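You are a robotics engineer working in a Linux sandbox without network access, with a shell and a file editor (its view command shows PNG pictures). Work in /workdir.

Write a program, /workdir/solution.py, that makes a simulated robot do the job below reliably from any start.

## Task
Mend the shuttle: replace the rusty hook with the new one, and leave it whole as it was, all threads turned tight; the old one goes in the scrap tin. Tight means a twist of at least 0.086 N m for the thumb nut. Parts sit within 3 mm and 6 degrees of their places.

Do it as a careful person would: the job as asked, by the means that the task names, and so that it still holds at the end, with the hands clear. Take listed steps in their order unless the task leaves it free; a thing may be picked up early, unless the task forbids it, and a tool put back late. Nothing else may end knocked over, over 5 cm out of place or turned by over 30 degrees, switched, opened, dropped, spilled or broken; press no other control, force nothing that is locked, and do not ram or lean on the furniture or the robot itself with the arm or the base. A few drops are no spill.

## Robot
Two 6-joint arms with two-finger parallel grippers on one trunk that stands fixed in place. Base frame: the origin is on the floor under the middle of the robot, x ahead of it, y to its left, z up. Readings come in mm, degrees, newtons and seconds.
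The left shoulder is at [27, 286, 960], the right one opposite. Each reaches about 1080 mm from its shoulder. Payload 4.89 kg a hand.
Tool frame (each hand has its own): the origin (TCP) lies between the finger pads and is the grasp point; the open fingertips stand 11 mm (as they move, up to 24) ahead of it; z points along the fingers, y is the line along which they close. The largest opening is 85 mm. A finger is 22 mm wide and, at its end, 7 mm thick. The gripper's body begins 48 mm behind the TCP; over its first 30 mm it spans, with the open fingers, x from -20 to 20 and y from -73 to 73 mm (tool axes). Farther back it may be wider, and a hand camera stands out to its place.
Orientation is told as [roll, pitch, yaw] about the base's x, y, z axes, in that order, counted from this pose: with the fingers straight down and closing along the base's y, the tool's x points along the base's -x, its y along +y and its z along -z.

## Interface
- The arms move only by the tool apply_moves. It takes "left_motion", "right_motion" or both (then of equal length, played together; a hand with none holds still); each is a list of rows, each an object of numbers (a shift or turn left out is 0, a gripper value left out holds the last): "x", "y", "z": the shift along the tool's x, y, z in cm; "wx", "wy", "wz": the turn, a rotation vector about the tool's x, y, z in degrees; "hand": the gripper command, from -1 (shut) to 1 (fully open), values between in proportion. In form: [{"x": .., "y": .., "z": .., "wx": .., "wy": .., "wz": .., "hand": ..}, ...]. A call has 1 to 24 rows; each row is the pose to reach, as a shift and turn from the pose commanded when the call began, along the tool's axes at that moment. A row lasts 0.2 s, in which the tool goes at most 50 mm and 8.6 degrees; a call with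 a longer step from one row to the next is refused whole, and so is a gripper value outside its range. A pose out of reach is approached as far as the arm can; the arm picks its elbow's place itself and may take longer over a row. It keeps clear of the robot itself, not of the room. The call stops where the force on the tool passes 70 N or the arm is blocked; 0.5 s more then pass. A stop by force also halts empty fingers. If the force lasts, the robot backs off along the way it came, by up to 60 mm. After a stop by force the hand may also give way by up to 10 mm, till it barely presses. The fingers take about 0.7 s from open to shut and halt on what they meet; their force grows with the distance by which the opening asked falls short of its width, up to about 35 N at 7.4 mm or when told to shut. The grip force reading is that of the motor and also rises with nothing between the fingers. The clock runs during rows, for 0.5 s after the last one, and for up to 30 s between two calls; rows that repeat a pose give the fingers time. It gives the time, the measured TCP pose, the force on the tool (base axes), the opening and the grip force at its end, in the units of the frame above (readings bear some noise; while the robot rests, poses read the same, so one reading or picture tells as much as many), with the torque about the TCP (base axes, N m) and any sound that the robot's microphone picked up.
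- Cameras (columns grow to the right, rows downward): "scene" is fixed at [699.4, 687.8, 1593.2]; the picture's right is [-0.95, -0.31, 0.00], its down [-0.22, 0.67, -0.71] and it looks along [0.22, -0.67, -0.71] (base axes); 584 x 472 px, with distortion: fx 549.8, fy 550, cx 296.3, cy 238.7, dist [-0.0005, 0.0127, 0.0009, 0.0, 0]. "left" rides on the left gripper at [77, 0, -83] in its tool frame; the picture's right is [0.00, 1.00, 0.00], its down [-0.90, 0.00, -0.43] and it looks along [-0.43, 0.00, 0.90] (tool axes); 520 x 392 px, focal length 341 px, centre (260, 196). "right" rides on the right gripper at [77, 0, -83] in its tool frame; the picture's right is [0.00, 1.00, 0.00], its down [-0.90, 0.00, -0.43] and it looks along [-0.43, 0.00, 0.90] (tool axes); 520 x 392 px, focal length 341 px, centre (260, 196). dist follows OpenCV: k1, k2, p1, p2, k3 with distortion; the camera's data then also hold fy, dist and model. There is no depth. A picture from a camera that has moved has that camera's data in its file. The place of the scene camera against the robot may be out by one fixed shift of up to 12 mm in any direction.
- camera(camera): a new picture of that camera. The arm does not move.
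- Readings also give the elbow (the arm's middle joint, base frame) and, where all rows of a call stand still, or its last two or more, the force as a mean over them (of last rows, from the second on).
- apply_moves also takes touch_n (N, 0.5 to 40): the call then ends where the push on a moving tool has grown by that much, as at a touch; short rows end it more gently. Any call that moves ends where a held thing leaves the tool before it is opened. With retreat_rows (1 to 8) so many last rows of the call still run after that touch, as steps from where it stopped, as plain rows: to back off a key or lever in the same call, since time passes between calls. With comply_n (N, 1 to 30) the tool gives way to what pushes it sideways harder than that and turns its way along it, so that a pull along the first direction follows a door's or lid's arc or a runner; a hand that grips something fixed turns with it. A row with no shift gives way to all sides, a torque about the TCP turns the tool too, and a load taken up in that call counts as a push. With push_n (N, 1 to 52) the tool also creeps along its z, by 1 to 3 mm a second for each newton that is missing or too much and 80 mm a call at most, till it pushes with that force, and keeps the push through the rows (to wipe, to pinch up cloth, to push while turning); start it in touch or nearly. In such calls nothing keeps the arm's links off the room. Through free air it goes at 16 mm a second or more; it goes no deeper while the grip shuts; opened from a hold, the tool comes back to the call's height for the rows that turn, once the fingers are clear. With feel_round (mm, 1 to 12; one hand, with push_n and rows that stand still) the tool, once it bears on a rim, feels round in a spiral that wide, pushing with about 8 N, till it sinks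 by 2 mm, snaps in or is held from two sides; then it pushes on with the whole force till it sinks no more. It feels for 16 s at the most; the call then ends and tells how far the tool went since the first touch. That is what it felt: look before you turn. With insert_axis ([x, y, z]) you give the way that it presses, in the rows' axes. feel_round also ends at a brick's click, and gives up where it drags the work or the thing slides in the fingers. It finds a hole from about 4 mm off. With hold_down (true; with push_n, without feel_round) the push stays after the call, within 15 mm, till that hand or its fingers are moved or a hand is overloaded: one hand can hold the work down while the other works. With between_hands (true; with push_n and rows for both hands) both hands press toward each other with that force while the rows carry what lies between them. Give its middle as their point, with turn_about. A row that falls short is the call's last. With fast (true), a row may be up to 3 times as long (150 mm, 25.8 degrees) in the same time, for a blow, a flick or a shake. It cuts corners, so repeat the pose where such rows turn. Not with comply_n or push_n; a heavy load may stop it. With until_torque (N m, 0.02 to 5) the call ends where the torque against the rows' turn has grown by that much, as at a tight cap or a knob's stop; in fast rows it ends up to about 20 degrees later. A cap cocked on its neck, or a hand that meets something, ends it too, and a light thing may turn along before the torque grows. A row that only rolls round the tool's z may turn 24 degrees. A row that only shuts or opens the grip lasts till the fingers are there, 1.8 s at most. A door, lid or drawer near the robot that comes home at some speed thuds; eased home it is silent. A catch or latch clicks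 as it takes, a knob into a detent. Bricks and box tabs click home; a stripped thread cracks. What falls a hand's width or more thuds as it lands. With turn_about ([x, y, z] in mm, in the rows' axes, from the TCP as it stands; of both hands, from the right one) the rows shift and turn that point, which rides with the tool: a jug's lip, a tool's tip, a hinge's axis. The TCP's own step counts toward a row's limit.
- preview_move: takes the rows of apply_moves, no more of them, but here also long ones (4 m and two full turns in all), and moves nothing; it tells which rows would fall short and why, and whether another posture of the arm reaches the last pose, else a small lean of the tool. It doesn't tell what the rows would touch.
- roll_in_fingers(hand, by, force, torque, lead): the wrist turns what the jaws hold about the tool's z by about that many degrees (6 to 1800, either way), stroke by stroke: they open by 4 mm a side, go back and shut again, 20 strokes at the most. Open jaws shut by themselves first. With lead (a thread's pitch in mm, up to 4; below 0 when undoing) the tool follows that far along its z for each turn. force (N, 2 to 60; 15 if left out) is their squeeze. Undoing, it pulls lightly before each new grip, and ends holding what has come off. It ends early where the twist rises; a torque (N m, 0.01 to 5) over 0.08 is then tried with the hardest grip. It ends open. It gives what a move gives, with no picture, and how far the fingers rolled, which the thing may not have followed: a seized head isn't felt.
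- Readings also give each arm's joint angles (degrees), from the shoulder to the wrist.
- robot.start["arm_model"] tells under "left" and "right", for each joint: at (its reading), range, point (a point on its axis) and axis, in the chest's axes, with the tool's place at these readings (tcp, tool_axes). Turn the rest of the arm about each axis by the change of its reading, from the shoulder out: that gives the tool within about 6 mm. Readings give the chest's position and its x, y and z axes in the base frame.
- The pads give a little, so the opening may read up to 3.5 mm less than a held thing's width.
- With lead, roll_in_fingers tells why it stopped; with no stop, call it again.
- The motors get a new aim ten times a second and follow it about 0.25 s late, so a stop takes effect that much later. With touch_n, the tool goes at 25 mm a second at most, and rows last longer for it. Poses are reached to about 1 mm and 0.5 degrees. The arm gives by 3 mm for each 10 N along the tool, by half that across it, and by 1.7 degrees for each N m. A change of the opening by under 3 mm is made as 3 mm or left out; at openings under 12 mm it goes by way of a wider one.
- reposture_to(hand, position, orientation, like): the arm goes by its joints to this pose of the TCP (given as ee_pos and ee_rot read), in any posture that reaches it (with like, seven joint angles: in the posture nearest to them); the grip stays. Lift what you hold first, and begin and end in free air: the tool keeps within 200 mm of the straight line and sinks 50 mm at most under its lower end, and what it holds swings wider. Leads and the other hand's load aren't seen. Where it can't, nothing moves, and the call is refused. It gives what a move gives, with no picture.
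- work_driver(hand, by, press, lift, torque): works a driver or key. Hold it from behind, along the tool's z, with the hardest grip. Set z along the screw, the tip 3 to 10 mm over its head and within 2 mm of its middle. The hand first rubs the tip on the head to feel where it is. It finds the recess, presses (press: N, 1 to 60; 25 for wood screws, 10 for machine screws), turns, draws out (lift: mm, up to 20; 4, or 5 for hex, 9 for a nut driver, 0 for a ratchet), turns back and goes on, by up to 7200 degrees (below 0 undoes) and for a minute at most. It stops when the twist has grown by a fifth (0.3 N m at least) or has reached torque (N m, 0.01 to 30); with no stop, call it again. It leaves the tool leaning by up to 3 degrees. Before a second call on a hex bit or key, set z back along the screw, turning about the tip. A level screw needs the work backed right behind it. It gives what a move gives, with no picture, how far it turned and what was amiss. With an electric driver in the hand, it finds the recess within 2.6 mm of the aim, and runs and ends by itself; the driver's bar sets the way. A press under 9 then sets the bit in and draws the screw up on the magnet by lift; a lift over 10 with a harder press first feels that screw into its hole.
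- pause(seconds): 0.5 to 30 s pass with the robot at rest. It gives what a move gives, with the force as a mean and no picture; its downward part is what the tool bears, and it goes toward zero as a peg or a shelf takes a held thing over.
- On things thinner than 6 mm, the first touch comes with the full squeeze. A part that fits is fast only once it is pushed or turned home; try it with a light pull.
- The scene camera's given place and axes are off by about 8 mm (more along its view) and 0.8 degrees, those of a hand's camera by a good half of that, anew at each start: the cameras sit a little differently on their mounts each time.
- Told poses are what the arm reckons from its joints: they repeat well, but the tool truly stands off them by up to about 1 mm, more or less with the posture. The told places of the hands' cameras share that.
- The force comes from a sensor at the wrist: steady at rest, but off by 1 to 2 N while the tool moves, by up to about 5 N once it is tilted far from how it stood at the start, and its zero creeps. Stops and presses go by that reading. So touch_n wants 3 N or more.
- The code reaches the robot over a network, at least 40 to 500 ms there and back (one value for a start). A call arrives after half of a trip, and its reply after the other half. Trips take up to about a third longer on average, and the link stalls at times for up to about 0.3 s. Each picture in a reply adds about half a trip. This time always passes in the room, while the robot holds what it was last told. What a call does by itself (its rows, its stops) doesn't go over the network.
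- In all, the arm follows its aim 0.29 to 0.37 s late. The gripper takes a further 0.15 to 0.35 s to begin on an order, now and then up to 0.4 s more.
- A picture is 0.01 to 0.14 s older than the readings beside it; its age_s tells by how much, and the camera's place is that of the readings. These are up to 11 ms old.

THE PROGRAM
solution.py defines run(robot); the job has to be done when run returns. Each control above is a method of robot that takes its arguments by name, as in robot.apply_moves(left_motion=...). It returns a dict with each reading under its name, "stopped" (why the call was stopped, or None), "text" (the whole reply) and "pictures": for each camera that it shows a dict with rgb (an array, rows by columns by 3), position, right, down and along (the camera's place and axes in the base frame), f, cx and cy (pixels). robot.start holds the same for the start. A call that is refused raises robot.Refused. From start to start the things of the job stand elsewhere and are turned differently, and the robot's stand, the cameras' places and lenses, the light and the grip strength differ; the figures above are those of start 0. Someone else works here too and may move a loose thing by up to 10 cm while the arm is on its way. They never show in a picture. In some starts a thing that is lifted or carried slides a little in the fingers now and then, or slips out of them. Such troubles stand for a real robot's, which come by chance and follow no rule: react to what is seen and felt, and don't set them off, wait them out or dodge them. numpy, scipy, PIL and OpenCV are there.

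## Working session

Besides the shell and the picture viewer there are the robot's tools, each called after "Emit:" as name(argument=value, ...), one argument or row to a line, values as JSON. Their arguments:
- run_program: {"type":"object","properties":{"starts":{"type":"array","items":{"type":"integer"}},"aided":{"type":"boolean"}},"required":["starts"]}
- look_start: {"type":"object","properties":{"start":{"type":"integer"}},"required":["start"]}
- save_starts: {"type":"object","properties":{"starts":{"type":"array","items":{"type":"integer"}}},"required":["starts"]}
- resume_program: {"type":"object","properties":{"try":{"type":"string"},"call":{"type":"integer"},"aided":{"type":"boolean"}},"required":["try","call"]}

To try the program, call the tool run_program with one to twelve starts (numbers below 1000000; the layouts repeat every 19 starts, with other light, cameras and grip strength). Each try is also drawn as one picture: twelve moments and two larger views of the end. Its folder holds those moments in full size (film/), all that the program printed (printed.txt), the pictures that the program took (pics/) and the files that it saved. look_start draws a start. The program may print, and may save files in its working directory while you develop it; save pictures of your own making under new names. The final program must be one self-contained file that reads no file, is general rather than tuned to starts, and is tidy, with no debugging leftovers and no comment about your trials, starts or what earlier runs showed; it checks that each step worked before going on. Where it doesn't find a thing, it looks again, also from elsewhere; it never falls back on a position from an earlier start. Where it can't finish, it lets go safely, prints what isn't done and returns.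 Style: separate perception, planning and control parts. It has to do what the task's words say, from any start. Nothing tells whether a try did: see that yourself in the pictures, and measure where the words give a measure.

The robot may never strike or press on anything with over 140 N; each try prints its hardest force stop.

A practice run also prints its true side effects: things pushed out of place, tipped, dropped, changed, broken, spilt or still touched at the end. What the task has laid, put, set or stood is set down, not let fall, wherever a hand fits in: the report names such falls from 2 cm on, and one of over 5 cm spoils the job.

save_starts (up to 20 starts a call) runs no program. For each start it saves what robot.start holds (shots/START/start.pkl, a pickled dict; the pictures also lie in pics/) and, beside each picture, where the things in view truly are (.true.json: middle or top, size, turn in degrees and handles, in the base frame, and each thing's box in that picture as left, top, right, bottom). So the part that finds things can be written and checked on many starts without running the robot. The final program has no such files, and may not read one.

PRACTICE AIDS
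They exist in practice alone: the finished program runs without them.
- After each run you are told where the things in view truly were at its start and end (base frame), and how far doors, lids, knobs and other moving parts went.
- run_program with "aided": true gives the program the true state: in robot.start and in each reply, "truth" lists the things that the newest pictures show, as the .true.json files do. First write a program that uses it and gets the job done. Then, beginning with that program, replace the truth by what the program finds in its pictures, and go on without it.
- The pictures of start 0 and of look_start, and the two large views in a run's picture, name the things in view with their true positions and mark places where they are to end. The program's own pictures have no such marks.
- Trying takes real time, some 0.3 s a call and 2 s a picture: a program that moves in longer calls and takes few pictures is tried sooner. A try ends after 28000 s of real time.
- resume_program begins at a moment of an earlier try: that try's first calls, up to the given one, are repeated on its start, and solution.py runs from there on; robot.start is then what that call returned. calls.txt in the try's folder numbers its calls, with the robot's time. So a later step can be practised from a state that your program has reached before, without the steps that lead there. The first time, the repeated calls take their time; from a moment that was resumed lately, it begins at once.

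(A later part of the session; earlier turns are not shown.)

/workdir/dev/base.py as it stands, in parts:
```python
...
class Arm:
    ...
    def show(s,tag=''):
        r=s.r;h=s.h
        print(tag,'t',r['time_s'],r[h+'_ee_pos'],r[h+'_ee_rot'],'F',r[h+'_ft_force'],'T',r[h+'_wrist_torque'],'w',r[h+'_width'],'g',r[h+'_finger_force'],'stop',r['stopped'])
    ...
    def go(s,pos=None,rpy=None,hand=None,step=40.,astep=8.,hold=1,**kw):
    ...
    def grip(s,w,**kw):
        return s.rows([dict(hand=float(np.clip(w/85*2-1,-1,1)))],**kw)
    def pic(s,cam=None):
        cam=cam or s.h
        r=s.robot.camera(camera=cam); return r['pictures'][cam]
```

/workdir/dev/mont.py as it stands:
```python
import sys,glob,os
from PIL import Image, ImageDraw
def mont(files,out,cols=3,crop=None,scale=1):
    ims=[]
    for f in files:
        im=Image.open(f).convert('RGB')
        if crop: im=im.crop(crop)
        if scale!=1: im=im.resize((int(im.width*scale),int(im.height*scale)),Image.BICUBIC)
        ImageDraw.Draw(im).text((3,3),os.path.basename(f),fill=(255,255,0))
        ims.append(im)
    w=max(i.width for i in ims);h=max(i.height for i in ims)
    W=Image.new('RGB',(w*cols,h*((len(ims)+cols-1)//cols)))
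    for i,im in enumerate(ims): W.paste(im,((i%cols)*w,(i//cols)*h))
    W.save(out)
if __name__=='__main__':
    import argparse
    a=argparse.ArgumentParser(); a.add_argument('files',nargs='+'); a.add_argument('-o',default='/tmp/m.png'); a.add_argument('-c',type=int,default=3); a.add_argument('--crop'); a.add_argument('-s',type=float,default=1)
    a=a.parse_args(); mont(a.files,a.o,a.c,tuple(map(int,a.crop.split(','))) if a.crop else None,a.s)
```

```bash
cd /workdir/runs/004_start0; cut -c1-190 printed.txt | head -24; cat calls.txt | tr '\n' ';' | cut -c1-1800;  python3 ../../dev/mont.py $(ls pics/*right.png | tail -n +2 | head -9) -c 3 -s 0.8
```

```text
tip 85 t 59.2 [701.2, -48.3, 805.0] [-0.4, 0.2, 90.1] F [-0.8, 0.5, 0.1] T [-0.07, -0.02, 0.0] w 84.9 g 0.0 stop stopped in row 3 (right hand): the force on the tool changed by as much as wa
tip 70 t 64.9 [700.1, -50.0, 756.0] [0.1, -0.2, 90.1] F [-0.3, 0.1, 1.5] T [-0.07, -0.01, -0.01] w 69.9 g 0.0 stop stopped in row 17 (right hand): the force on the tool changed by as much as
tip 58 t 70.1 [699.9, -50.2, 759.2] [0.0, 0.2, 90.1] F [0.3, 0.3, 0.8] T [-0.04, 0.08, 0.0] w 57.9 g 0.3 stop stopped in row 14 (right hand): the force on the tool changed by as much as was 
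tip 50 t 74.9 [700.0, -50.0, 761.1] [0.1, -0.2, 90.1] F [0.1, 0.4, 1.1] T [-0.08, 0.02, 0.01] w 50.1 g 0.0 stop stopped in row 12 (right hand): the force on the tool changed by as much as wa
tip 38 t 79.4 [700.2, -49.8, 762.6] [-0.1, 0.0, 89.8] F [0.2, 0.3, 1.1] T [-0.06, 0.03, -0.01] w 38.1 g 0.2 stop stopped in row 10 (right hand): the force on the tool changed by as much as w
tip 25 t 83.8 [699.6, -50.4, 763.7] [-0.1, 0.0, 90.3] F [0.4, 0.0, 0.8] T [-0.01, 0.06, -0.01] w 24.9 g 0.0 stop stopped in row 10 (right hand): the force on the tool changed by as much as w
tip 12 t 88.2 [699.3, -49.7, 763.9] [-0.1, 0.0, 89.8] F [-0.1, 0.5, 0.9] T [-0.06, -0.01, -0.01] w 12.0 g 0.0 stop stopped in row 10 (right hand): the force on the tool changed by as much as
tip 0 t 92.6 [700.7, -49.7, 763.7] [0.3, 0.1, 90.2] F [-0.2, 0.2, 1.3] T [-0.02, 0.01, 0.02] w 0.0 g 27.9 stop stopped in row 10 (right hand): the force on the tool changed by as much as was
 t 98.1 [845.5, -50.4, 876.3] [-0.4, -0.1, 90.2] F [0.3, 0.3, 0.4] T [-0.07, 0.03, 0.0] w 36.0 g 0.0 stop None
case t 99.5 [845.6, -50.0, 876.5] [-0.4, -0.1, 90.2] F [-0.1, 0.0, 0.6] T [-0.01, 0.0, 0.0] w 24.9 g 21.1 stop None
   >> ['heard: pop', 'stops so far: 1, the hardest at 70 N']
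 t 102.5 [844.8, -49.8, 895.8] [0.1, 0.1, 89.7] F [0.3, 0.0, 0.1] T [-0.02, 0.04, -0.02] w 24.9 g 20.4 stop None
 t 103.7 [845.4, -50.0, 929.8] [0.1, 0.1, 90.2] F [0.3, 0.3, -0.4] T [-0.07, 0.06, -0.03] w 24.9 g 20.2 stop None
    {'name': 'wound bobbin', 'centre': [846.0, -50.0, 855.0], 'size': [20.0, 20.0, 12.0], 'yaw': -91.0, 'tilt': 0, 'foot_top_z': [849.0, 861.0]}
    {'name': 'bobbin case', 'centre': [845.0, -50.0, 910.0], 'size': [25.0, 25.0, 15.0], 'yaw': -90.0, 'tilt': 1, 'foot_top_z': [902.0, 918.0]}
down t 110.7 [699.4, -249.4, 767.2] [-0.1, -0.2, 89.7] F [0.4, 0.7, 0.8] T [-0.08, 0.02, 0.0] w 24.9 g 20.4 stop stopped in row 12 (right hand): the force on the tool changed by as much as w
 t 119.1 [844.1, -50.8, 884.9] [0.1, 0.0, 89.7] F [0.5, 0.1, 0.2] T [-0.05, 0.06, 0.01] w 39.9 g 0.1 stop None
    {'name': 'wound bobbin', 'centre': [846.0, -50.0, 855.0], 'size': [20.0, 20.0, 12.0], 'yaw': -91.0, 'tilt': 0, 'foot_top_z': [849.0, 861.0]}
 t 120.3 [845.5, -50.0, 875.1] [0.1, 0.0, 89.7] F [0.1, 0.3, 0.2] T [-0.08, 0.01, 0.0] w 39.9 g 0.0 stop None
bobbin t 122.1 [845.8, -49.8, 875.3] [-0.3, -0.1, 90.2] F [3.1, 1.3, 0.7] T [-0.07, 0.0, -0.01] w 20.4 g 20.2 stop None
   >> ['stops so far: 1, the hardest at 70 N']
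 t 125.3 [844.8, -50.3, 895.7] [0.2, 0.1, 89.7] F [0.1, 0.1, -0.3] T [-0.01, 0.01, -0.01] w 20.4 g 20.2 stop None
 t 126.6 [844.8, -50.4, 930.3] [0.2, 0.1, 90.2] F [0.1, 0.6, 0.0] T [-0.09, 0.03, -0.01] w 20.4 g 20.3 stop None
    {'name': 'wound bobbin', 'centre': [844.0, -50.0, 910.0], 'size': [20.0, 20.0, 12.0], 'yaw': -89.0, 'tilt': 0, 'foot_top_z': [904.0, 916.0]}
1 2.3 s apply_moves;2 2.4 s camera;3 4.0 s apply_moves;4 4.0 s camera;5 7.4 s apply_moves;6 7.5 s camera;7 9.3 s apply_moves;8 10.4 s apply_moves;9 11.6 s apply_moves;10 11.6 s camera;11 13.9 s apply_moves;12 13.9 s camera;13 16.2 s apply_moves;14 16.2 s camera;15 18.8 s apply_moves;16 21.5 s apply_moves;17 21.6 s camera;18 24.4 s apply_moves;19 26.6 s apply_moves;20 26.6 s camera;21 30.0 s apply_moves;22 31.5 s apply_moves;23 33.4 s apply_moves;24 33.5 s camera;25 36.4 s apply_moves;26 36.5 s camera;27 37.8 s apply_moves;28 37.9 s camera;29 41.3 s apply_moves;30 41.3 s camera;31 42.5 s apply_moves;32 42.6 s camera;33 44.4 s apply_moves;34 44.4 s camera;35 47.8 s apply_moves;36 47.9 s camera;37 51.2 s apply_moves;38 51.3 s camera;39 54.7 s apply_moves;40 56.4 s apply_moves;41 58.0 s apply_moves;42 59.2 s apply_moves;43 59.3 s camera;44 61.0 s apply_moves;45 64.9 s apply_moves;46 65.0 s camera;47 66.8 s apply_moves;48 70.1 s apply_moves;49 70.1 s camera;50 71.9 s apply_moves;51 74.9 s apply_moves;52 75.0 s camera;53 76.8 s apply_moves;54 79.4 s apply_moves;55 79.5 s camera;56 81.2 s apply_moves;57 83.8 s apply_moves;58 83.9 s camera;59 85.7 s apply_moves;60 88.2 s apply_moves;61 88.2 s camera;62 90.0 s apply_moves;63 92.6 s apply_moves;64 92.7 s camera;65 94.7 s apply_moves;66 96.4 s apply_moves;67 98.1 s apply_moves;68 98.2 s camera;69 99.5 s apply_moves;70 99.6 s camera;71 102.5 s apply_moves;72 103.7 s apply_moves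;73 103.7 s camera;74 106.1 s apply_moves;75 107.8 s apply_moves;76 110.7 s apply_moves;77 110.9 s camera;78 112.3 s apply_moves;79 113.4 s apply_moves;80 113.5 s camera;81 115.2 s apply_moves;82 117.6 s apply_moves;83 119.1 s apply_moves;84 119.2 s camera;85 120.3 s apply_moves;86 120.4 s camera;87 122.1 s apply_moves;88 122.2 s camera;89 125.3 s apply_moves
```

View /tmp/m.png

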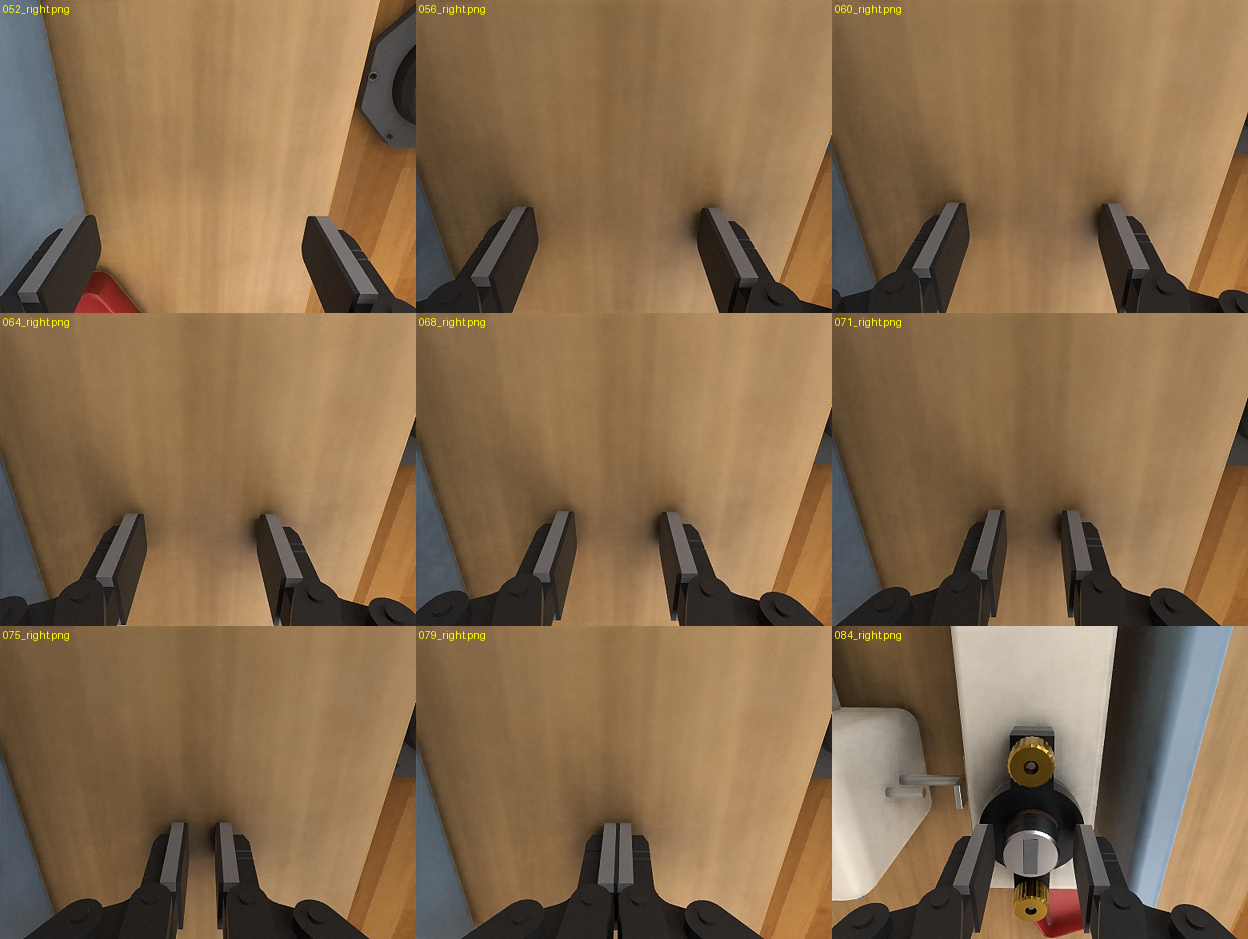

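```bash
cd /workdir/runs/004_start0; python3 ../../dev/mont.py $(ls pics/*right.png | tail -n +11) -c 5 --crop 160,90,360,330 -s 1.7; cd /workdir; cat dev/base.py > solution.py; cat >> solution.py <<'EOF'
def extra(r):
    keys=('time_s','left_','right_','chest','left joints','right joints')
    print('   >>',[l for l in r['text'].split('\n') if not l.startswith(keys)])
def truth(robot,names):
    for t in robot.camera(camera='right')['truth']:
        if any(n in t['name'] for n in names): print('   ',t)
def run(robot):
    R=Arm(robot,'right')
    O=[0,0,90]
    for k in range(3):
        R.r=robot.roll_in_fingers(hand='right',by=-1800,force=20,lead=-1.0); R.show('roll'); extra(R.r); truth(robot,['nut'])
        if R.r['right_width']<20: break
    p=R.pos
    R.go(p+[0,0,15],step=2); R.show(); truth(robot,['nut'])
    R.go([845,-88,930],O); R.pic()
    R.go([700,-150,930],O); R.go([700,-150,780],O); R.go([700,-150,755],O,step=1.5,touch_n=3); R.show('down'); R.pic(); R.grip(30)
    R.go([700,-150,800],O); R.pic(); R.go([700,-150,930],O)
    R.go([846,-12,930],O);R.go([846,-12,885],O,hand=-0.3); R.pic(); R.go([846,-12,873],O,step=5); R.show(); R.pic()
    for k in range(3):
        R.r=robot.roll_in_fingers(hand='right',by=-1800,force=20,lead=-1.0); R.show('roll'); extra(R.r); truth(robot,['nut'])
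        if R.r['right_width']<20: break
EOF
```

```text
(no output)
```

View /tmp/m.png

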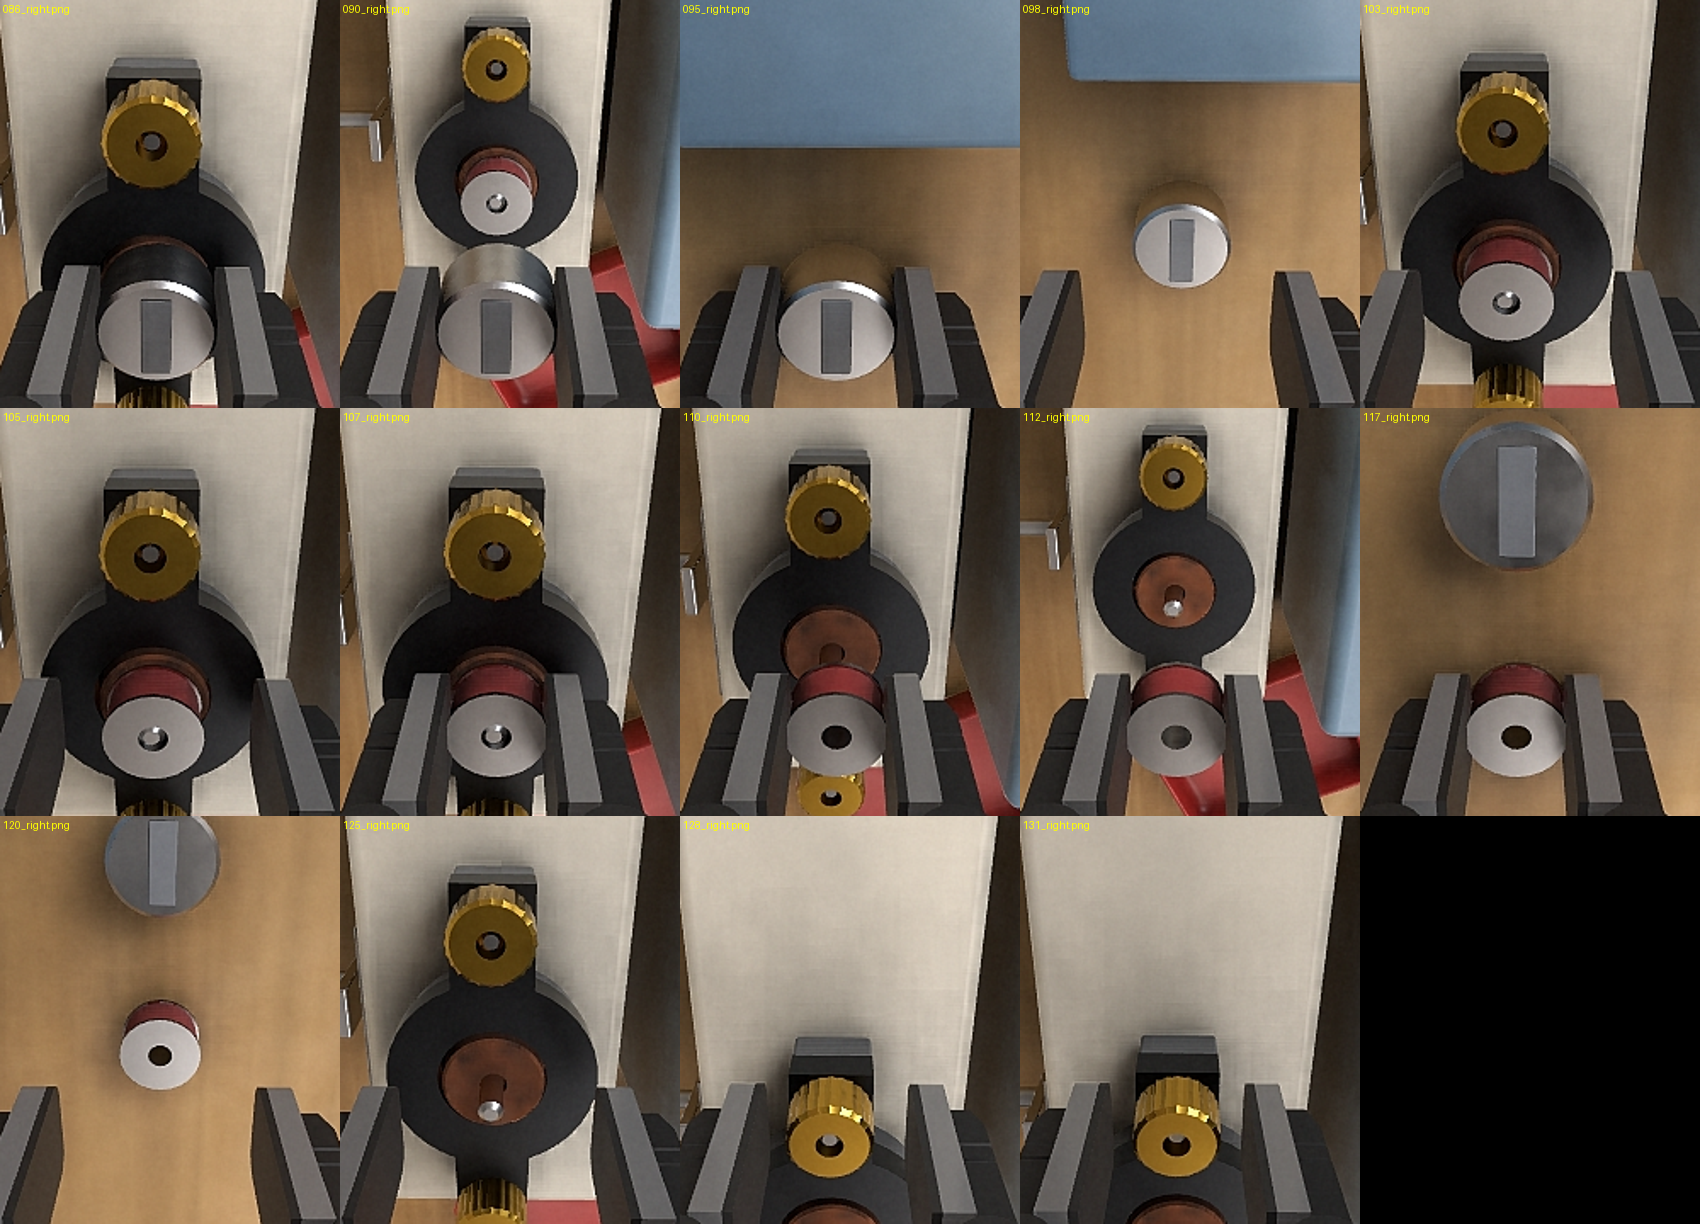

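```bash
cd /workdir/runs/004_start0; tail -3 calls.txt
```

```text
106 144.8 s camera
107 179.6 s roll_in_fingers
108 179.7 s camera
```

Emit:
resume_program(
  try="004_start0",
  call=108,
  aided=true,
)

```text
start 0: the program ran to its end; ended at 549 s after 29 calls; force stops 1, the hardest at 70 N; side effects: race nut0 is still touched; picture: runs/005_start0/film.png
truly, at the start (base frame, mm): new hook middle [948.0, 235.0, 747.0], turned -19.0 degrees; shuttle cover middle [845.0, -50.0, 850.0], turned -90.0 degrees; scrap tin top [802.0, 89.0, 744.0], turned 25.0 degrees; cream sewing machine middle [914.0, -190.0, 807.0], turned -90.0 degrees
truly, at the end (base frame, mm): new hook middle [948.0, 235.0, 747.0], turned -19.0 degrees; race ring middle [846.0, -50.0, 843.0], turned -90.0 degrees; wound bobbin middle [699.0, -200.0, 746.0], turned -89.0 degrees; thumb nut middle [847.0, -12.0, 863.0], turned -13.0 degrees; thumb nut middle [700.0, -150.0, 746.0], turned -91.0 degrees; bobbin case middle [699.0, -249.0, 748.0], turned -91.0 degrees; shuttle cover middle [690.0, -351.0, 760.0], turned -90.0 degrees; rusty hook middle [846.0, -50.0, 841.0], turned -90.0 degrees; scrap tin top [802.0, 89.0, 744.0], turned 25.0 degrees; scrap tin middle [802.0, 89.0, 751.0], turned 25.0 degrees; cream sewing machine middle [915.0, -190.0, 807.0], turned -90.0 degrees
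'name': 'thumb nut', 'centre': [846.0, -88.0, 863.0], 'size': [18.0, 18.0, 12.0], 'yaw': -12.0, 'tilt': 1, 'foot_top_z': [857.0, 869.0]}
 t 342.1 [846.8, -88.2, 899.1] [0.4, 0.2, 169.6] F [-0.5, 0.7, -0.2] T [-0.12, -0.06, -0.04] w 18.0 g 34.8 stop None
    {'name': 'thumb nut', 'centre': [846.0, -12.0, 853.0], 'size': [18.0, 18.0, 12.0], 'yaw': -90.0, 'tilt': 0, 'foot_top_z': [847.0, 859.0]}
    {'name': 'thumb nut', 'centre': [847.0, -88.0, 878.0], 'size': [18.0, 18.0, 12.0], 'yaw': -12.0, 'tilt': 1, 'foot_top_z': [872.0, 884.0]}
down t 351.5 [700.4, -150.1, 767.3] [-0.1, 0.1, 90.1] F [-0.4, 0.5, 0.7] T [-0.11, -0.06, 0.0] w 18.0 g 34.5 stop stopped in row 11 (right hand): the force on the tool changed by as much as was asked; the commanded pose now lies on the row's line, as far along as the tool got
 t 361.2 [846.1, -12.3, 873.4] [-0.1, -0.1, 89.8] F [-0.7, 0.5, 0.5] T [-0.09, -0.07, -0.01] w 30.0 g 0.0 stop None
roll t 425.5 [845.8, -12.1, 875.5] [0.3, -0.2, 169.8] F [-0.5, 0.0, 0.0] T [-0.02, -0.09, 0.0] w 27.9 g 0.0 stop None
   >> ['stops so far: 1, the hardest at 70 N', 'fingers rolled: -800.0', 'strokes: 5']
    {'name': 'thumb nut', 'centre': [846.0, -12.0, 855.0], 'size': [18.0, 18.0, 12.0], 'yaw': -10.0, 'tilt': 0, 'foot_top_z': [849.0, 861.0]}
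    {'name': 'thumb nut', 'centre': [700.0, -150.0, 746.0], 'size': [18.0, 18.0, 12.0], 'yaw': -91.0, 'tilt': 0, 'foot_top_z': [740.0, 752.0]}
roll t 488.4 [845.6, -12.0, 877.1] [0.6, 0.3, 169.4] F [-0.8, 0.2, 0.0] T [-0.03, -0.11, -0.01] w 27.9 g 0.0 stop None
   >> ['stops so far: 1, the hardest at 70 N', 'fingers rolled: -720.0', 'strokes: 5']
    {'name': 'thumb nut', 'centre': [846.0, -12.0, 856.0], 'size': [18.0, 18.0, 12.0], 'yaw': -11.0, 'tilt': 0, 'foot_top_z': [850.0, 862.0]}
    {'name': 'thumb nut', 'centre': [700.0, -150.0, 746.0], 'size': [18.0, 18.0, 12.0], 'yaw': -91.0, 'tilt': 0, 'foot_top_z': [740.0, 752.0]}
roll t 548.6 [846.8, -12.3, 884.6] [0.1, 0.6, 169.4] F [-0.4, 0.0, -0.3] T [-0.01, -0.05, 0.0] w 18.0 g 35.1 stop it has come off its thread and is still held
   >> ['stops so far: 1, the hardest at 70 N', 'fingers rolled: -720.0', 'strokes: 5', 'stopped: it has come off its thread and is still held']
    {'name': 'thumb nut', 'centre': [847.0, -12.0, 863.0], 'size': [18.0, 18.0, 12.0], 'yaw': -13.0, 'tilt': 1, 'foot_top_z': [857.0, 869.0]}
    {'name': 'thumb nut', 'centre': [700.0, -150.0, 746.0], 'size': [18.0, 18.0, 12.0], 'yaw': -91.0, 'tilt': 0, 'foot_top_z': [740.0, 752.0]}
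```

```bash
cd /workdir; head -12 runs/005_start0/printed.txt | cut -c1-200; tail -1 runs/005_start0/calls.txt; cat >> dev/base.py <<'EOF'
def extra(r):
    keys=('time_s','left_','right_','chest','left joints','right joints','stops so far')
    print('   >>',[l for l in r['text'].split('\n') if not l.startswith(keys)])
def truth(robot,names,cam='right'):
    for t in robot.camera(camera=cam)['truth']:
        if any(n in t['name'] for n in names): print('   ',t['name'],t.get('centre'),t['yaw'],t.get('tilt'))
EOF
cat dev/base.py > solution.py; cat >> solution.py <<'EOF'
def run(robot):
    R=Arm(robot,'right')
    O=[0,0,90]
    p=R.pos
    R.go(p+[0,0,15],step=2); R.show()
    R.go([845,-12,930],O); R.pic()
    R.go([700,-100,930],O); R.go([700,-100,780],O); R.go([700,-100,755],O,step=1.5,touch_n=3); R.show('down'); R.grip(30)
    R.go([700,-100,930],O)
    R.go([846,-50,930],O); R.pic(); R.go([846,-50,890],O,hand=62/85*2-1); R.pic(); R.go([846,-50,862],O,step=5,touch_n=5); R.show(); R.pic()
    R.grip(47); R.show('ring'); extra(R.r); R.pic()
    R.go([846,-50,890],O,step=2); R.show(); truth(robot,['ring','rusty'])
    R.go([846,-50,930],O); R.pic()
    R.go([690,0,930],O); R.go([690,0,780],O); R.go([690,0,745],O,step=1.5,touch_n=3); R.show('down'); R.pic(); R.grip(62)
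    R.go([690,0,800],O); R.pic(); R.go([690,0,930],O)
    R.go([846,-50,930],O); R.pic(); R.go([846,-50,885],O,hand=36/85*2-1); R.pic(); R.go([846,-50,885],[0,0,0]); R.pic(); R.go([846,-50,885],[0,0,-90]); R.pic(); R.go([846,-50,885],[0,0,0]); R.go([846,-50,885],O)
    R.go([846,-50,865],O,step=5,touch_n=5); R.show(); R.pic()
    R.grip(20); R.show('hook'); extra(R.r); R.pic()
    R.go([846,-50,895],O,step=2); R.show(); truth(robot,['ring','rusty'])
    R.go([846,-50,930],O); R.pic()
    R.go([802,89,930],O); R.go([802,89,790],O); R.pic(); R.go([802,89,750],O,step=1.5,touch_n=3); R.show('down'); R.pic(); R.grip(36)
    R.go([802,89,810],O); R.pic(); R.go([802,89,930],O)
    R.go([846,-50,930],O); R.pic(); R.go([846,-50,890],O); R.pic(); R.go([846,-50,890],[0,0,0],hand=0.8); R.pic(); R.go([846,-50,880],[0,-35,0]); R.pic(); R.go([846,-50,900],[0,0,0]); R.go([846,-50,890],[0,0,-90]); R.pic(); R.go([846,-50,930],[0,0,0]); 
EOF
```

```text
roll t 244.4 [846.6, -88.2, 876.5] [0.6, -0.1, 159.8] F [-0.4, 0.2, 0.3] T [-0.02, -0.03, -0.02] w 27.9 g 0.0 stop None
   >> ['stops so far: 1, the hardest at 70 N', 'fingers rolled: -790.0', 'strokes: 5']
    {'name': 'thumb nut', 'centre': [846.0, -12.0, 853.0], 'size': [18.0, 18.0, 12.0], 'yaw': -90.0, 'tilt': 0, 'foot_top_z': [847.0, 859.0]}
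    {'name': 'thumb nut', 'centre': [846.0, -88.0, 856.0], 'size': [18.0, 18.0, 12.0], 'yaw': -21.0, 'tilt': 0, 'foot_top_z': [850.0, 862.0]}
roll t 307.4 [846.5, -88.1, 878.2] [0.6, 0.1, 169.7] F [-0.4, 0.5, 0.2] T [-0.09, -0.04, 0.0] w 27.9 g 0.1 stop None
   >> ['stops so far: 1, the hardest at 70 N', 'fingers rolled: -730.0', 'strokes: 5']
    {'name': 'thumb nut', 'centre': [846.0, -12.0, 853.0], 'size': [18.0, 18.0, 12.0], 'yaw': -90.0, 'tilt': 0, 'foot_top_z': [847.0, 859.0]}
    {'name': 'thumb nut', 'centre': [846.0, -88.0, 857.0], 'size': [18.0, 18.0, 12.0], 'yaw': -12.0, 'tilt': 0, 'foot_top_z': [851.0, 863.0]}
roll t 339.5 [846.8, -88.3, 883.9] [0.4, 0.2, 169.6] F [-0.4, 0.5, -0.3] T [-0.09, -0.03, -0.02] w 18.0 g 35.3 stop it has come off its thread and is still held
   >> ['stops so far: 1, the hardest at 70 N', 'fingers rolled: -360.0', 'strokes: 3', 'stopped: it has come off its thread and is still held']
    {'name': 'thumb nut', 'centre': [846.0, -12.0, 853.0], 'size': [18.0, 18.0, 12.0], 'yaw': -90.0, 'tilt': 0, 'foot_top_z': [847.0, 859.0]}
    {'name': 'thumb nut', 'centre': [846.0, -88.0, 863.0], 'size': [18.0, 18.0, 12.0], 'yaw': -12.0, 'tilt': 1, 'foot_top_z': [857.0, 869.0]}
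137 548.6 s camera
```

Emit:
resume_program(
  try="005_start0",
  call=137,
  aided=true,
)

```text
start 0: the program ran to its end; ended at 642 s after 67 calls; force stops 0; side effects: none; picture: runs/006_start0/film.png
truly, at the start (base frame, mm): new hook middle [948.0, 235.0, 747.0], turned -19.0 degrees; shuttle cover middle [845.0, -50.0, 850.0], turned -90.0 degrees; scrap tin top [802.0, 89.0, 744.0], turned 25.0 degrees; cream sewing machine middle [914.0, -190.0, 807.0], turned -90.0 degrees
truly, at the end (base frame, mm): new hook middle [948.0, 235.0, 747.0], turned -19.0 degrees; race ring middle [690.0, -1.0, 744.0], turned -90.0 degrees; wound bobbin middle [699.0, -200.0, 746.0], turned -89.0 degrees; thumb nut middle [700.0, -100.0, 746.0], turned -92.0 degrees; thumb nut middle [700.0, -150.0, 746.0], turned -91.0 degrees; bobbin case middle [699.0, -249.0, 748.0], turned -91.0 degrees; shuttle cover middle [690.0, -351.0, 760.0], turned -90.0 degrees; rusty hook middle [802.0, 89.0, 751.0], turned -90.0 degrees; scrap tin top [802.0, 89.0, 744.0], turned 25.0 degrees; cream sewing machine middle [915.0, -190.0, 807.0], turned -90.0 degrees; scrap tin middle [802.0, 89.0, 751.0], turned 25.0 degrees
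 t 551.2 [846.8, -12.4, 899.2] [0.1, 0.6, 169.4] F [-0.7, 0.2, -0.5] T [-0.04, -0.1, -0.02] w 18.0 g 34.5 stop None
down t 560.5 [700.0, -99.8, 768.0] [0.0, 0.1, 90.1] F [-0.6, 0.4, 0.7] T [-0.07, -0.1, -0.01] w 18.0 g 34.8 stop stopped in row 10 (right hand): the force on the tool changed by as much as was asked; the commanded pose now lies on the row's line, as far along as the tool got
 t 569.2 [845.5, -49.7, 861.8] [-0.1, -0.2, 90.0] F [-0.8, 0.0, 0.5] T [-0.01, -0.1, 0.0] w 62.1 g 0.1 stop None
ring t 570.7 [845.7, -49.7, 862.0] [-0.2, 0.2, 90.0] F [-1.0, 0.0, 0.3] T [0.02, -0.17, 0.0] w 50.1 g 21.2 stop None
   >> []
 t 574.8 [845.8, -49.9, 890.2] [0.3, 0.0, 90.0] F [-1.0, 0.4, -1.2] T [-0.06, -0.13, -0.04] w 50.1 g 20.7 stop None
    race ring [845.0, -50.0, 871.0] -90.0 1
    rusty hook [846.0, -50.0, 841.0] -90.0 0
down t 583.3 [690.1, -0.7, 763.3] [-0.2, 0.4, 90.0] F [-0.9, 0.0, 0.7] T [-0.02, -0.15, 0.0] w 50.1 g 20.9 stop stopped in row 14 (right hand): the force on the tool changed by as much as was asked; the commanded pose now lies on the row's line, as far along as the tool got
 t 606.6 [845.3, -50.0, 864.7] [-0.2, 0.1, 90.2] F [-0.8, -0.1, 0.2] T [-0.02, -0.09, 0.01] w 36.0 g 0.0 stop None
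hook t 608.0 [845.7, -50.0, 864.8] [-0.2, 0.1, 90.2] F [-0.2, 0.0, 0.2] T [-0.04, -0.06, 0.0] w 22.8 g 21.1 stop None
   >> []
 t 612.3 [845.9, -50.2, 895.3] [-0.2, 0.1, 90.2] F [-1.1, -0.5, 0.0] T [0.05, -0.12, -0.02] w 22.8 g 21.0 stop None
    race ring [690.0, -1.0, 744.0] -90.0 0
    rusty hook [846.0, -50.0, 872.0] -90.0 0
down t 620.3 [802.2, 89.0, 774.8] [0.0, -0.2, 90.3] F [-0.7, 0.3, 1.1] T [-0.05, -0.11, 0.02] w 22.8 g 21.0 stop stopped in row 13 (right hand): the force on the tool changed by as much as was asked; the commanded pose now lies on the row's line, as far along as the tool got
```

```bash
cd /workdir/runs/006_start0; cut -c1-170 printed.txt; tail -1 calls.txt; python3 ../../dev/mont.py $(ls pics/*right.png | tail -n +3) -c 6 --crop 140,50,380,340 -s 1.2
```

```text
 t 551.2 [846.8, -12.4, 899.2] [0.1, 0.6, 169.4] F [-0.7, 0.2, -0.5] T [-0.04, -0.1, -0.02] w 18.0 g 34.5 stop None
down t 560.5 [700.0, -99.8, 768.0] [0.0, 0.1, 90.1] F [-0.6, 0.4, 0.7] T [-0.07, -0.1, -0.01] w 18.0 g 34.8 stop stopped in row 10 (right hand): the force on the tool cha
 t 569.2 [845.5, -49.7, 861.8] [-0.1, -0.2, 90.0] F [-0.8, 0.0, 0.5] T [-0.01, -0.1, 0.0] w 62.1 g 0.1 stop None
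ring t 570.7 [845.7, -49.7, 862.0] [-0.2, 0.2, 90.0] F [-1.0, 0.0, 0.3] T [0.02, -0.17, 0.0] w 50.1 g 21.2 stop None
   >> []
 t 574.8 [845.8, -49.9, 890.2] [0.3, 0.0, 90.0] F [-1.0, 0.4, -1.2] T [-0.06, -0.13, -0.04] w 50.1 g 20.7 stop None
    race ring [845.0, -50.0, 871.0] -90.0 1
    rusty hook [846.0, -50.0, 841.0] -90.0 0
down t 583.3 [690.1, -0.7, 763.3] [-0.2, 0.4, 90.0] F [-0.9, 0.0, 0.7] T [-0.02, -0.15, 0.0] w 50.1 g 20.9 stop stopped in row 14 (right hand): the force on the tool chan
 t 606.6 [845.3, -50.0, 864.7] [-0.2, 0.1, 90.2] F [-0.8, -0.1, 0.2] T [-0.02, -0.09, 0.01] w 36.0 g 0.0 stop None
hook t 608.0 [845.7, -50.0, 864.8] [-0.2, 0.1, 90.2] F [-0.2, 0.0, 0.2] T [-0.04, -0.06, 0.0] w 22.8 g 21.1 stop None
   >> []
 t 612.3 [845.9, -50.2, 895.3] [-0.2, 0.1, 90.2] F [-1.1, -0.5, 0.0] T [0.05, -0.12, -0.02] w 22.8 g 21.0 stop None
    race ring [690.0, -1.0, 744.0] -90.0 0
    rusty hook [846.0, -50.0, 872.0] -90.0 0
down t 620.3 [802.2, 89.0, 774.8] [0.0, -0.2, 90.3] F [-0.7, 0.3, 1.1] T [-0.05, -0.11, 0.02] w 22.8 g 21.0 stop stopped in row 13 (right hand): the force on the tool cha
204 642.0 s apply_moves
```

View /tmp/m.png

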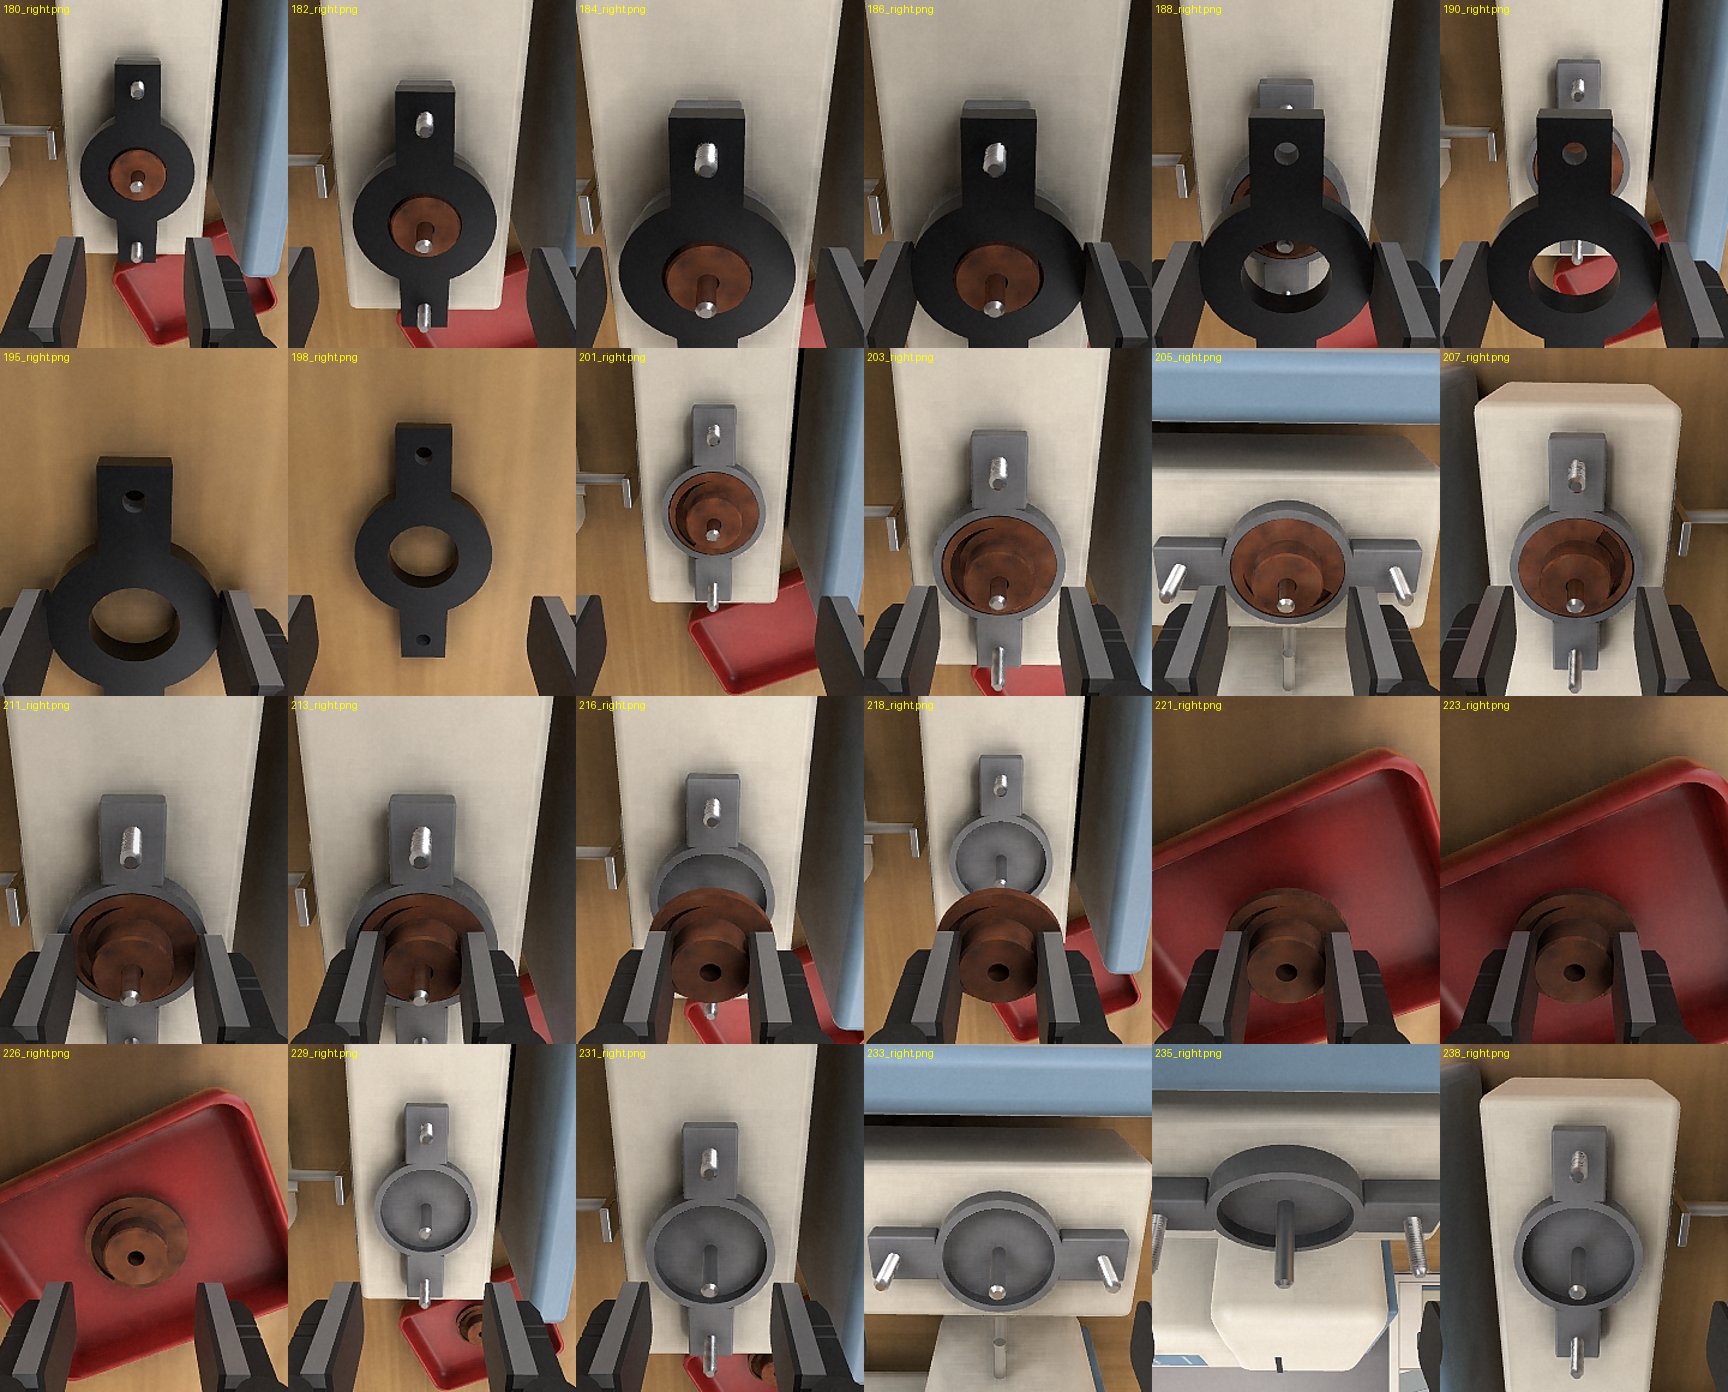

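```bash
cd /workdir/runs/; python3 ../dev/mont.py 006_start0/pics/{203,205,207,226}_right.png 002_start0/pics/037_left.png -c 3 --crop 185,160,325,300 -s 4
```

```text
(no output)
```

View /tmp/m.png

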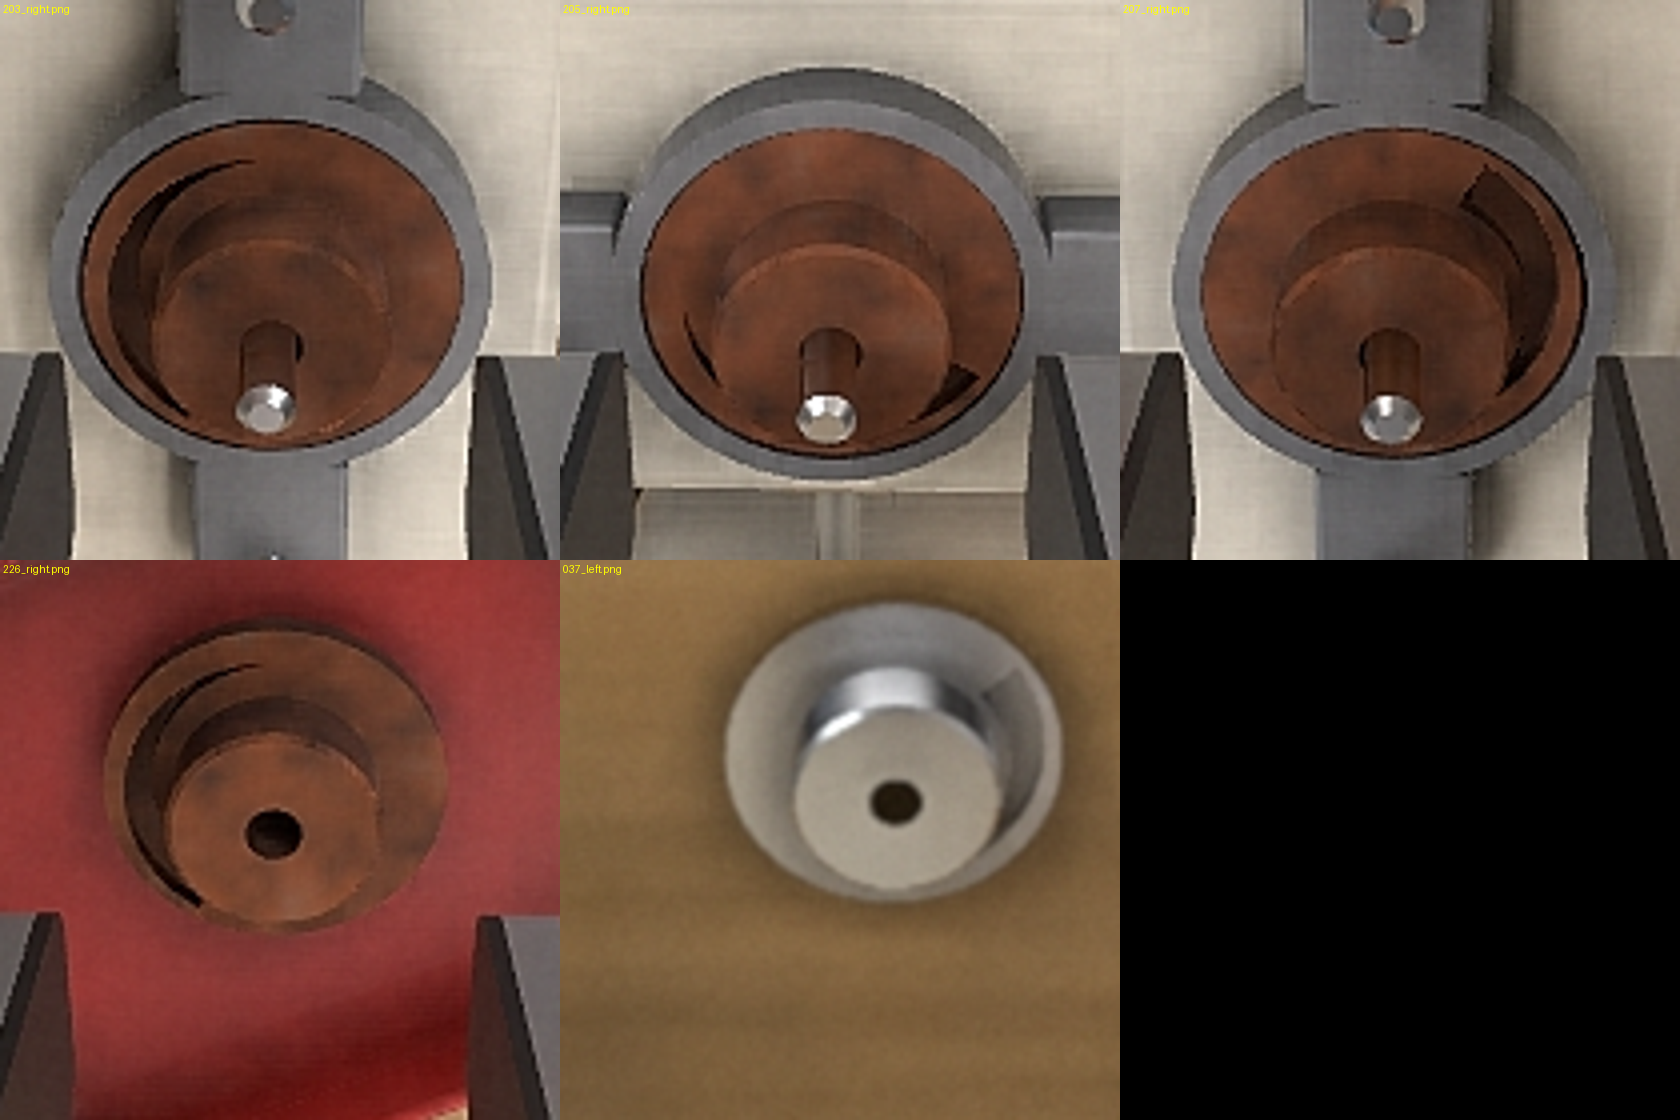

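```bash
cd /workdir; cat >> dev/base.py <<'EOF'
def fine(A,pos,rpy=None,n=3,tol=0.25):
    for k in range(n):
        e=np.array(pos)-A.pos
        print('      fine',np.round(e,1),A.r[A.h+'_ee_rot'])
        if np.linalg.norm(e[:2])<tol: break
        A.go(pos,rpy,hold=1)
EOF
cat dev/base.py > solution.py; cat >> solution.py <<'EOF'
def run(robot):
    R=Arm(robot,'right'); L=Arm(robot,'left')
    O=[0,0,90]
    R.go([700,-250,950],O)
    L.go([900,235,900],[0,0,0]); L.go([948,235,800],[0,0,0],hand=-0.1); L.go([948,235,771],step=10); L.grip(19); L.show('new'); L.pic()
    L.go([948,235,800],step=10); L.go([900,235,830]); L.go([700,200,830],[0,0,-71]); L.go([700,120,785]); L.go([700,120,760],step=1.5,touch_n=3); L.show(); L.grip(40); L.go([700,120,900]); L.go([600,300,1000],[0,0,0])
    R.r=L.r
    R.go([700,120,930],O,hand=-0.1); R.go([700,120,800]); truth(robot,['new']); R.go([700,120,771],O,step=10); R.grip(19); R.show('new'); R.pic()
    R.go([700,120,930],O); R.go([845.7,-50,930],O); R.pic()
    for off in (2.5,1.8,1.2,0.7,0):
        R.go([845.7,-50+off,897],O); fine(R,[845.7,-50+off,897],O); R.pic()
        R.go([845.7,-50+off,862],step=1.5,touch_n=4); R.show('off %.1f'%off); extra(R.r); truth(robot,['new'])
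    R.grip(36); R.go([845.7,-50,930],O); truth(robot,['new'])
    R.go([690,-1,930],O,hand=62/85*2-1); R.go([690,-1,790],O); R.go([690,-1,763],O,step=10); R.grip(46); R.show('ring'); R.pic()
    R.go([690,-1,930],O); R.go([845.7,-50,930],O); truth(robot,['ring'])
    for off in (2.0,1.2,0.7,0):
        R.go([845.7,-50+off,890],O); fine(R,[845.7,-50+off,890],O); R.pic()
        R.go([845.7,-50+off,858],step=1.5,touch_n=4); R.show('off %.1f'%off); extra(R.r); truth(robot,['ring'])
    R.grip(62); R.go([845.7,-50,930],O); truth(robot,['ring'])
    R.go([700,-100,930],O,hand=30/85*2-1); R.go([700,-100,790],O); R.go([700,-100,766],O,step=10); R.grip(12); R.show('nut'); R.pic()
    R.go([700,-100,930],O); R.go([845.7,-12,930],O); truth(robot,['nut'])
    for off in (2.0,1.2,0.7,0):
        R.go([845.7,-12+off,888],O); fine(R,[845.7,-12+off,888],O); R.pic()
        R.go([845.7,-12+off,870],step=1,touch_n=4); R.show('off %.1f'%off); extra(R.r); truth(robot,['nut'])
EOF
```

```text
(no output)
```

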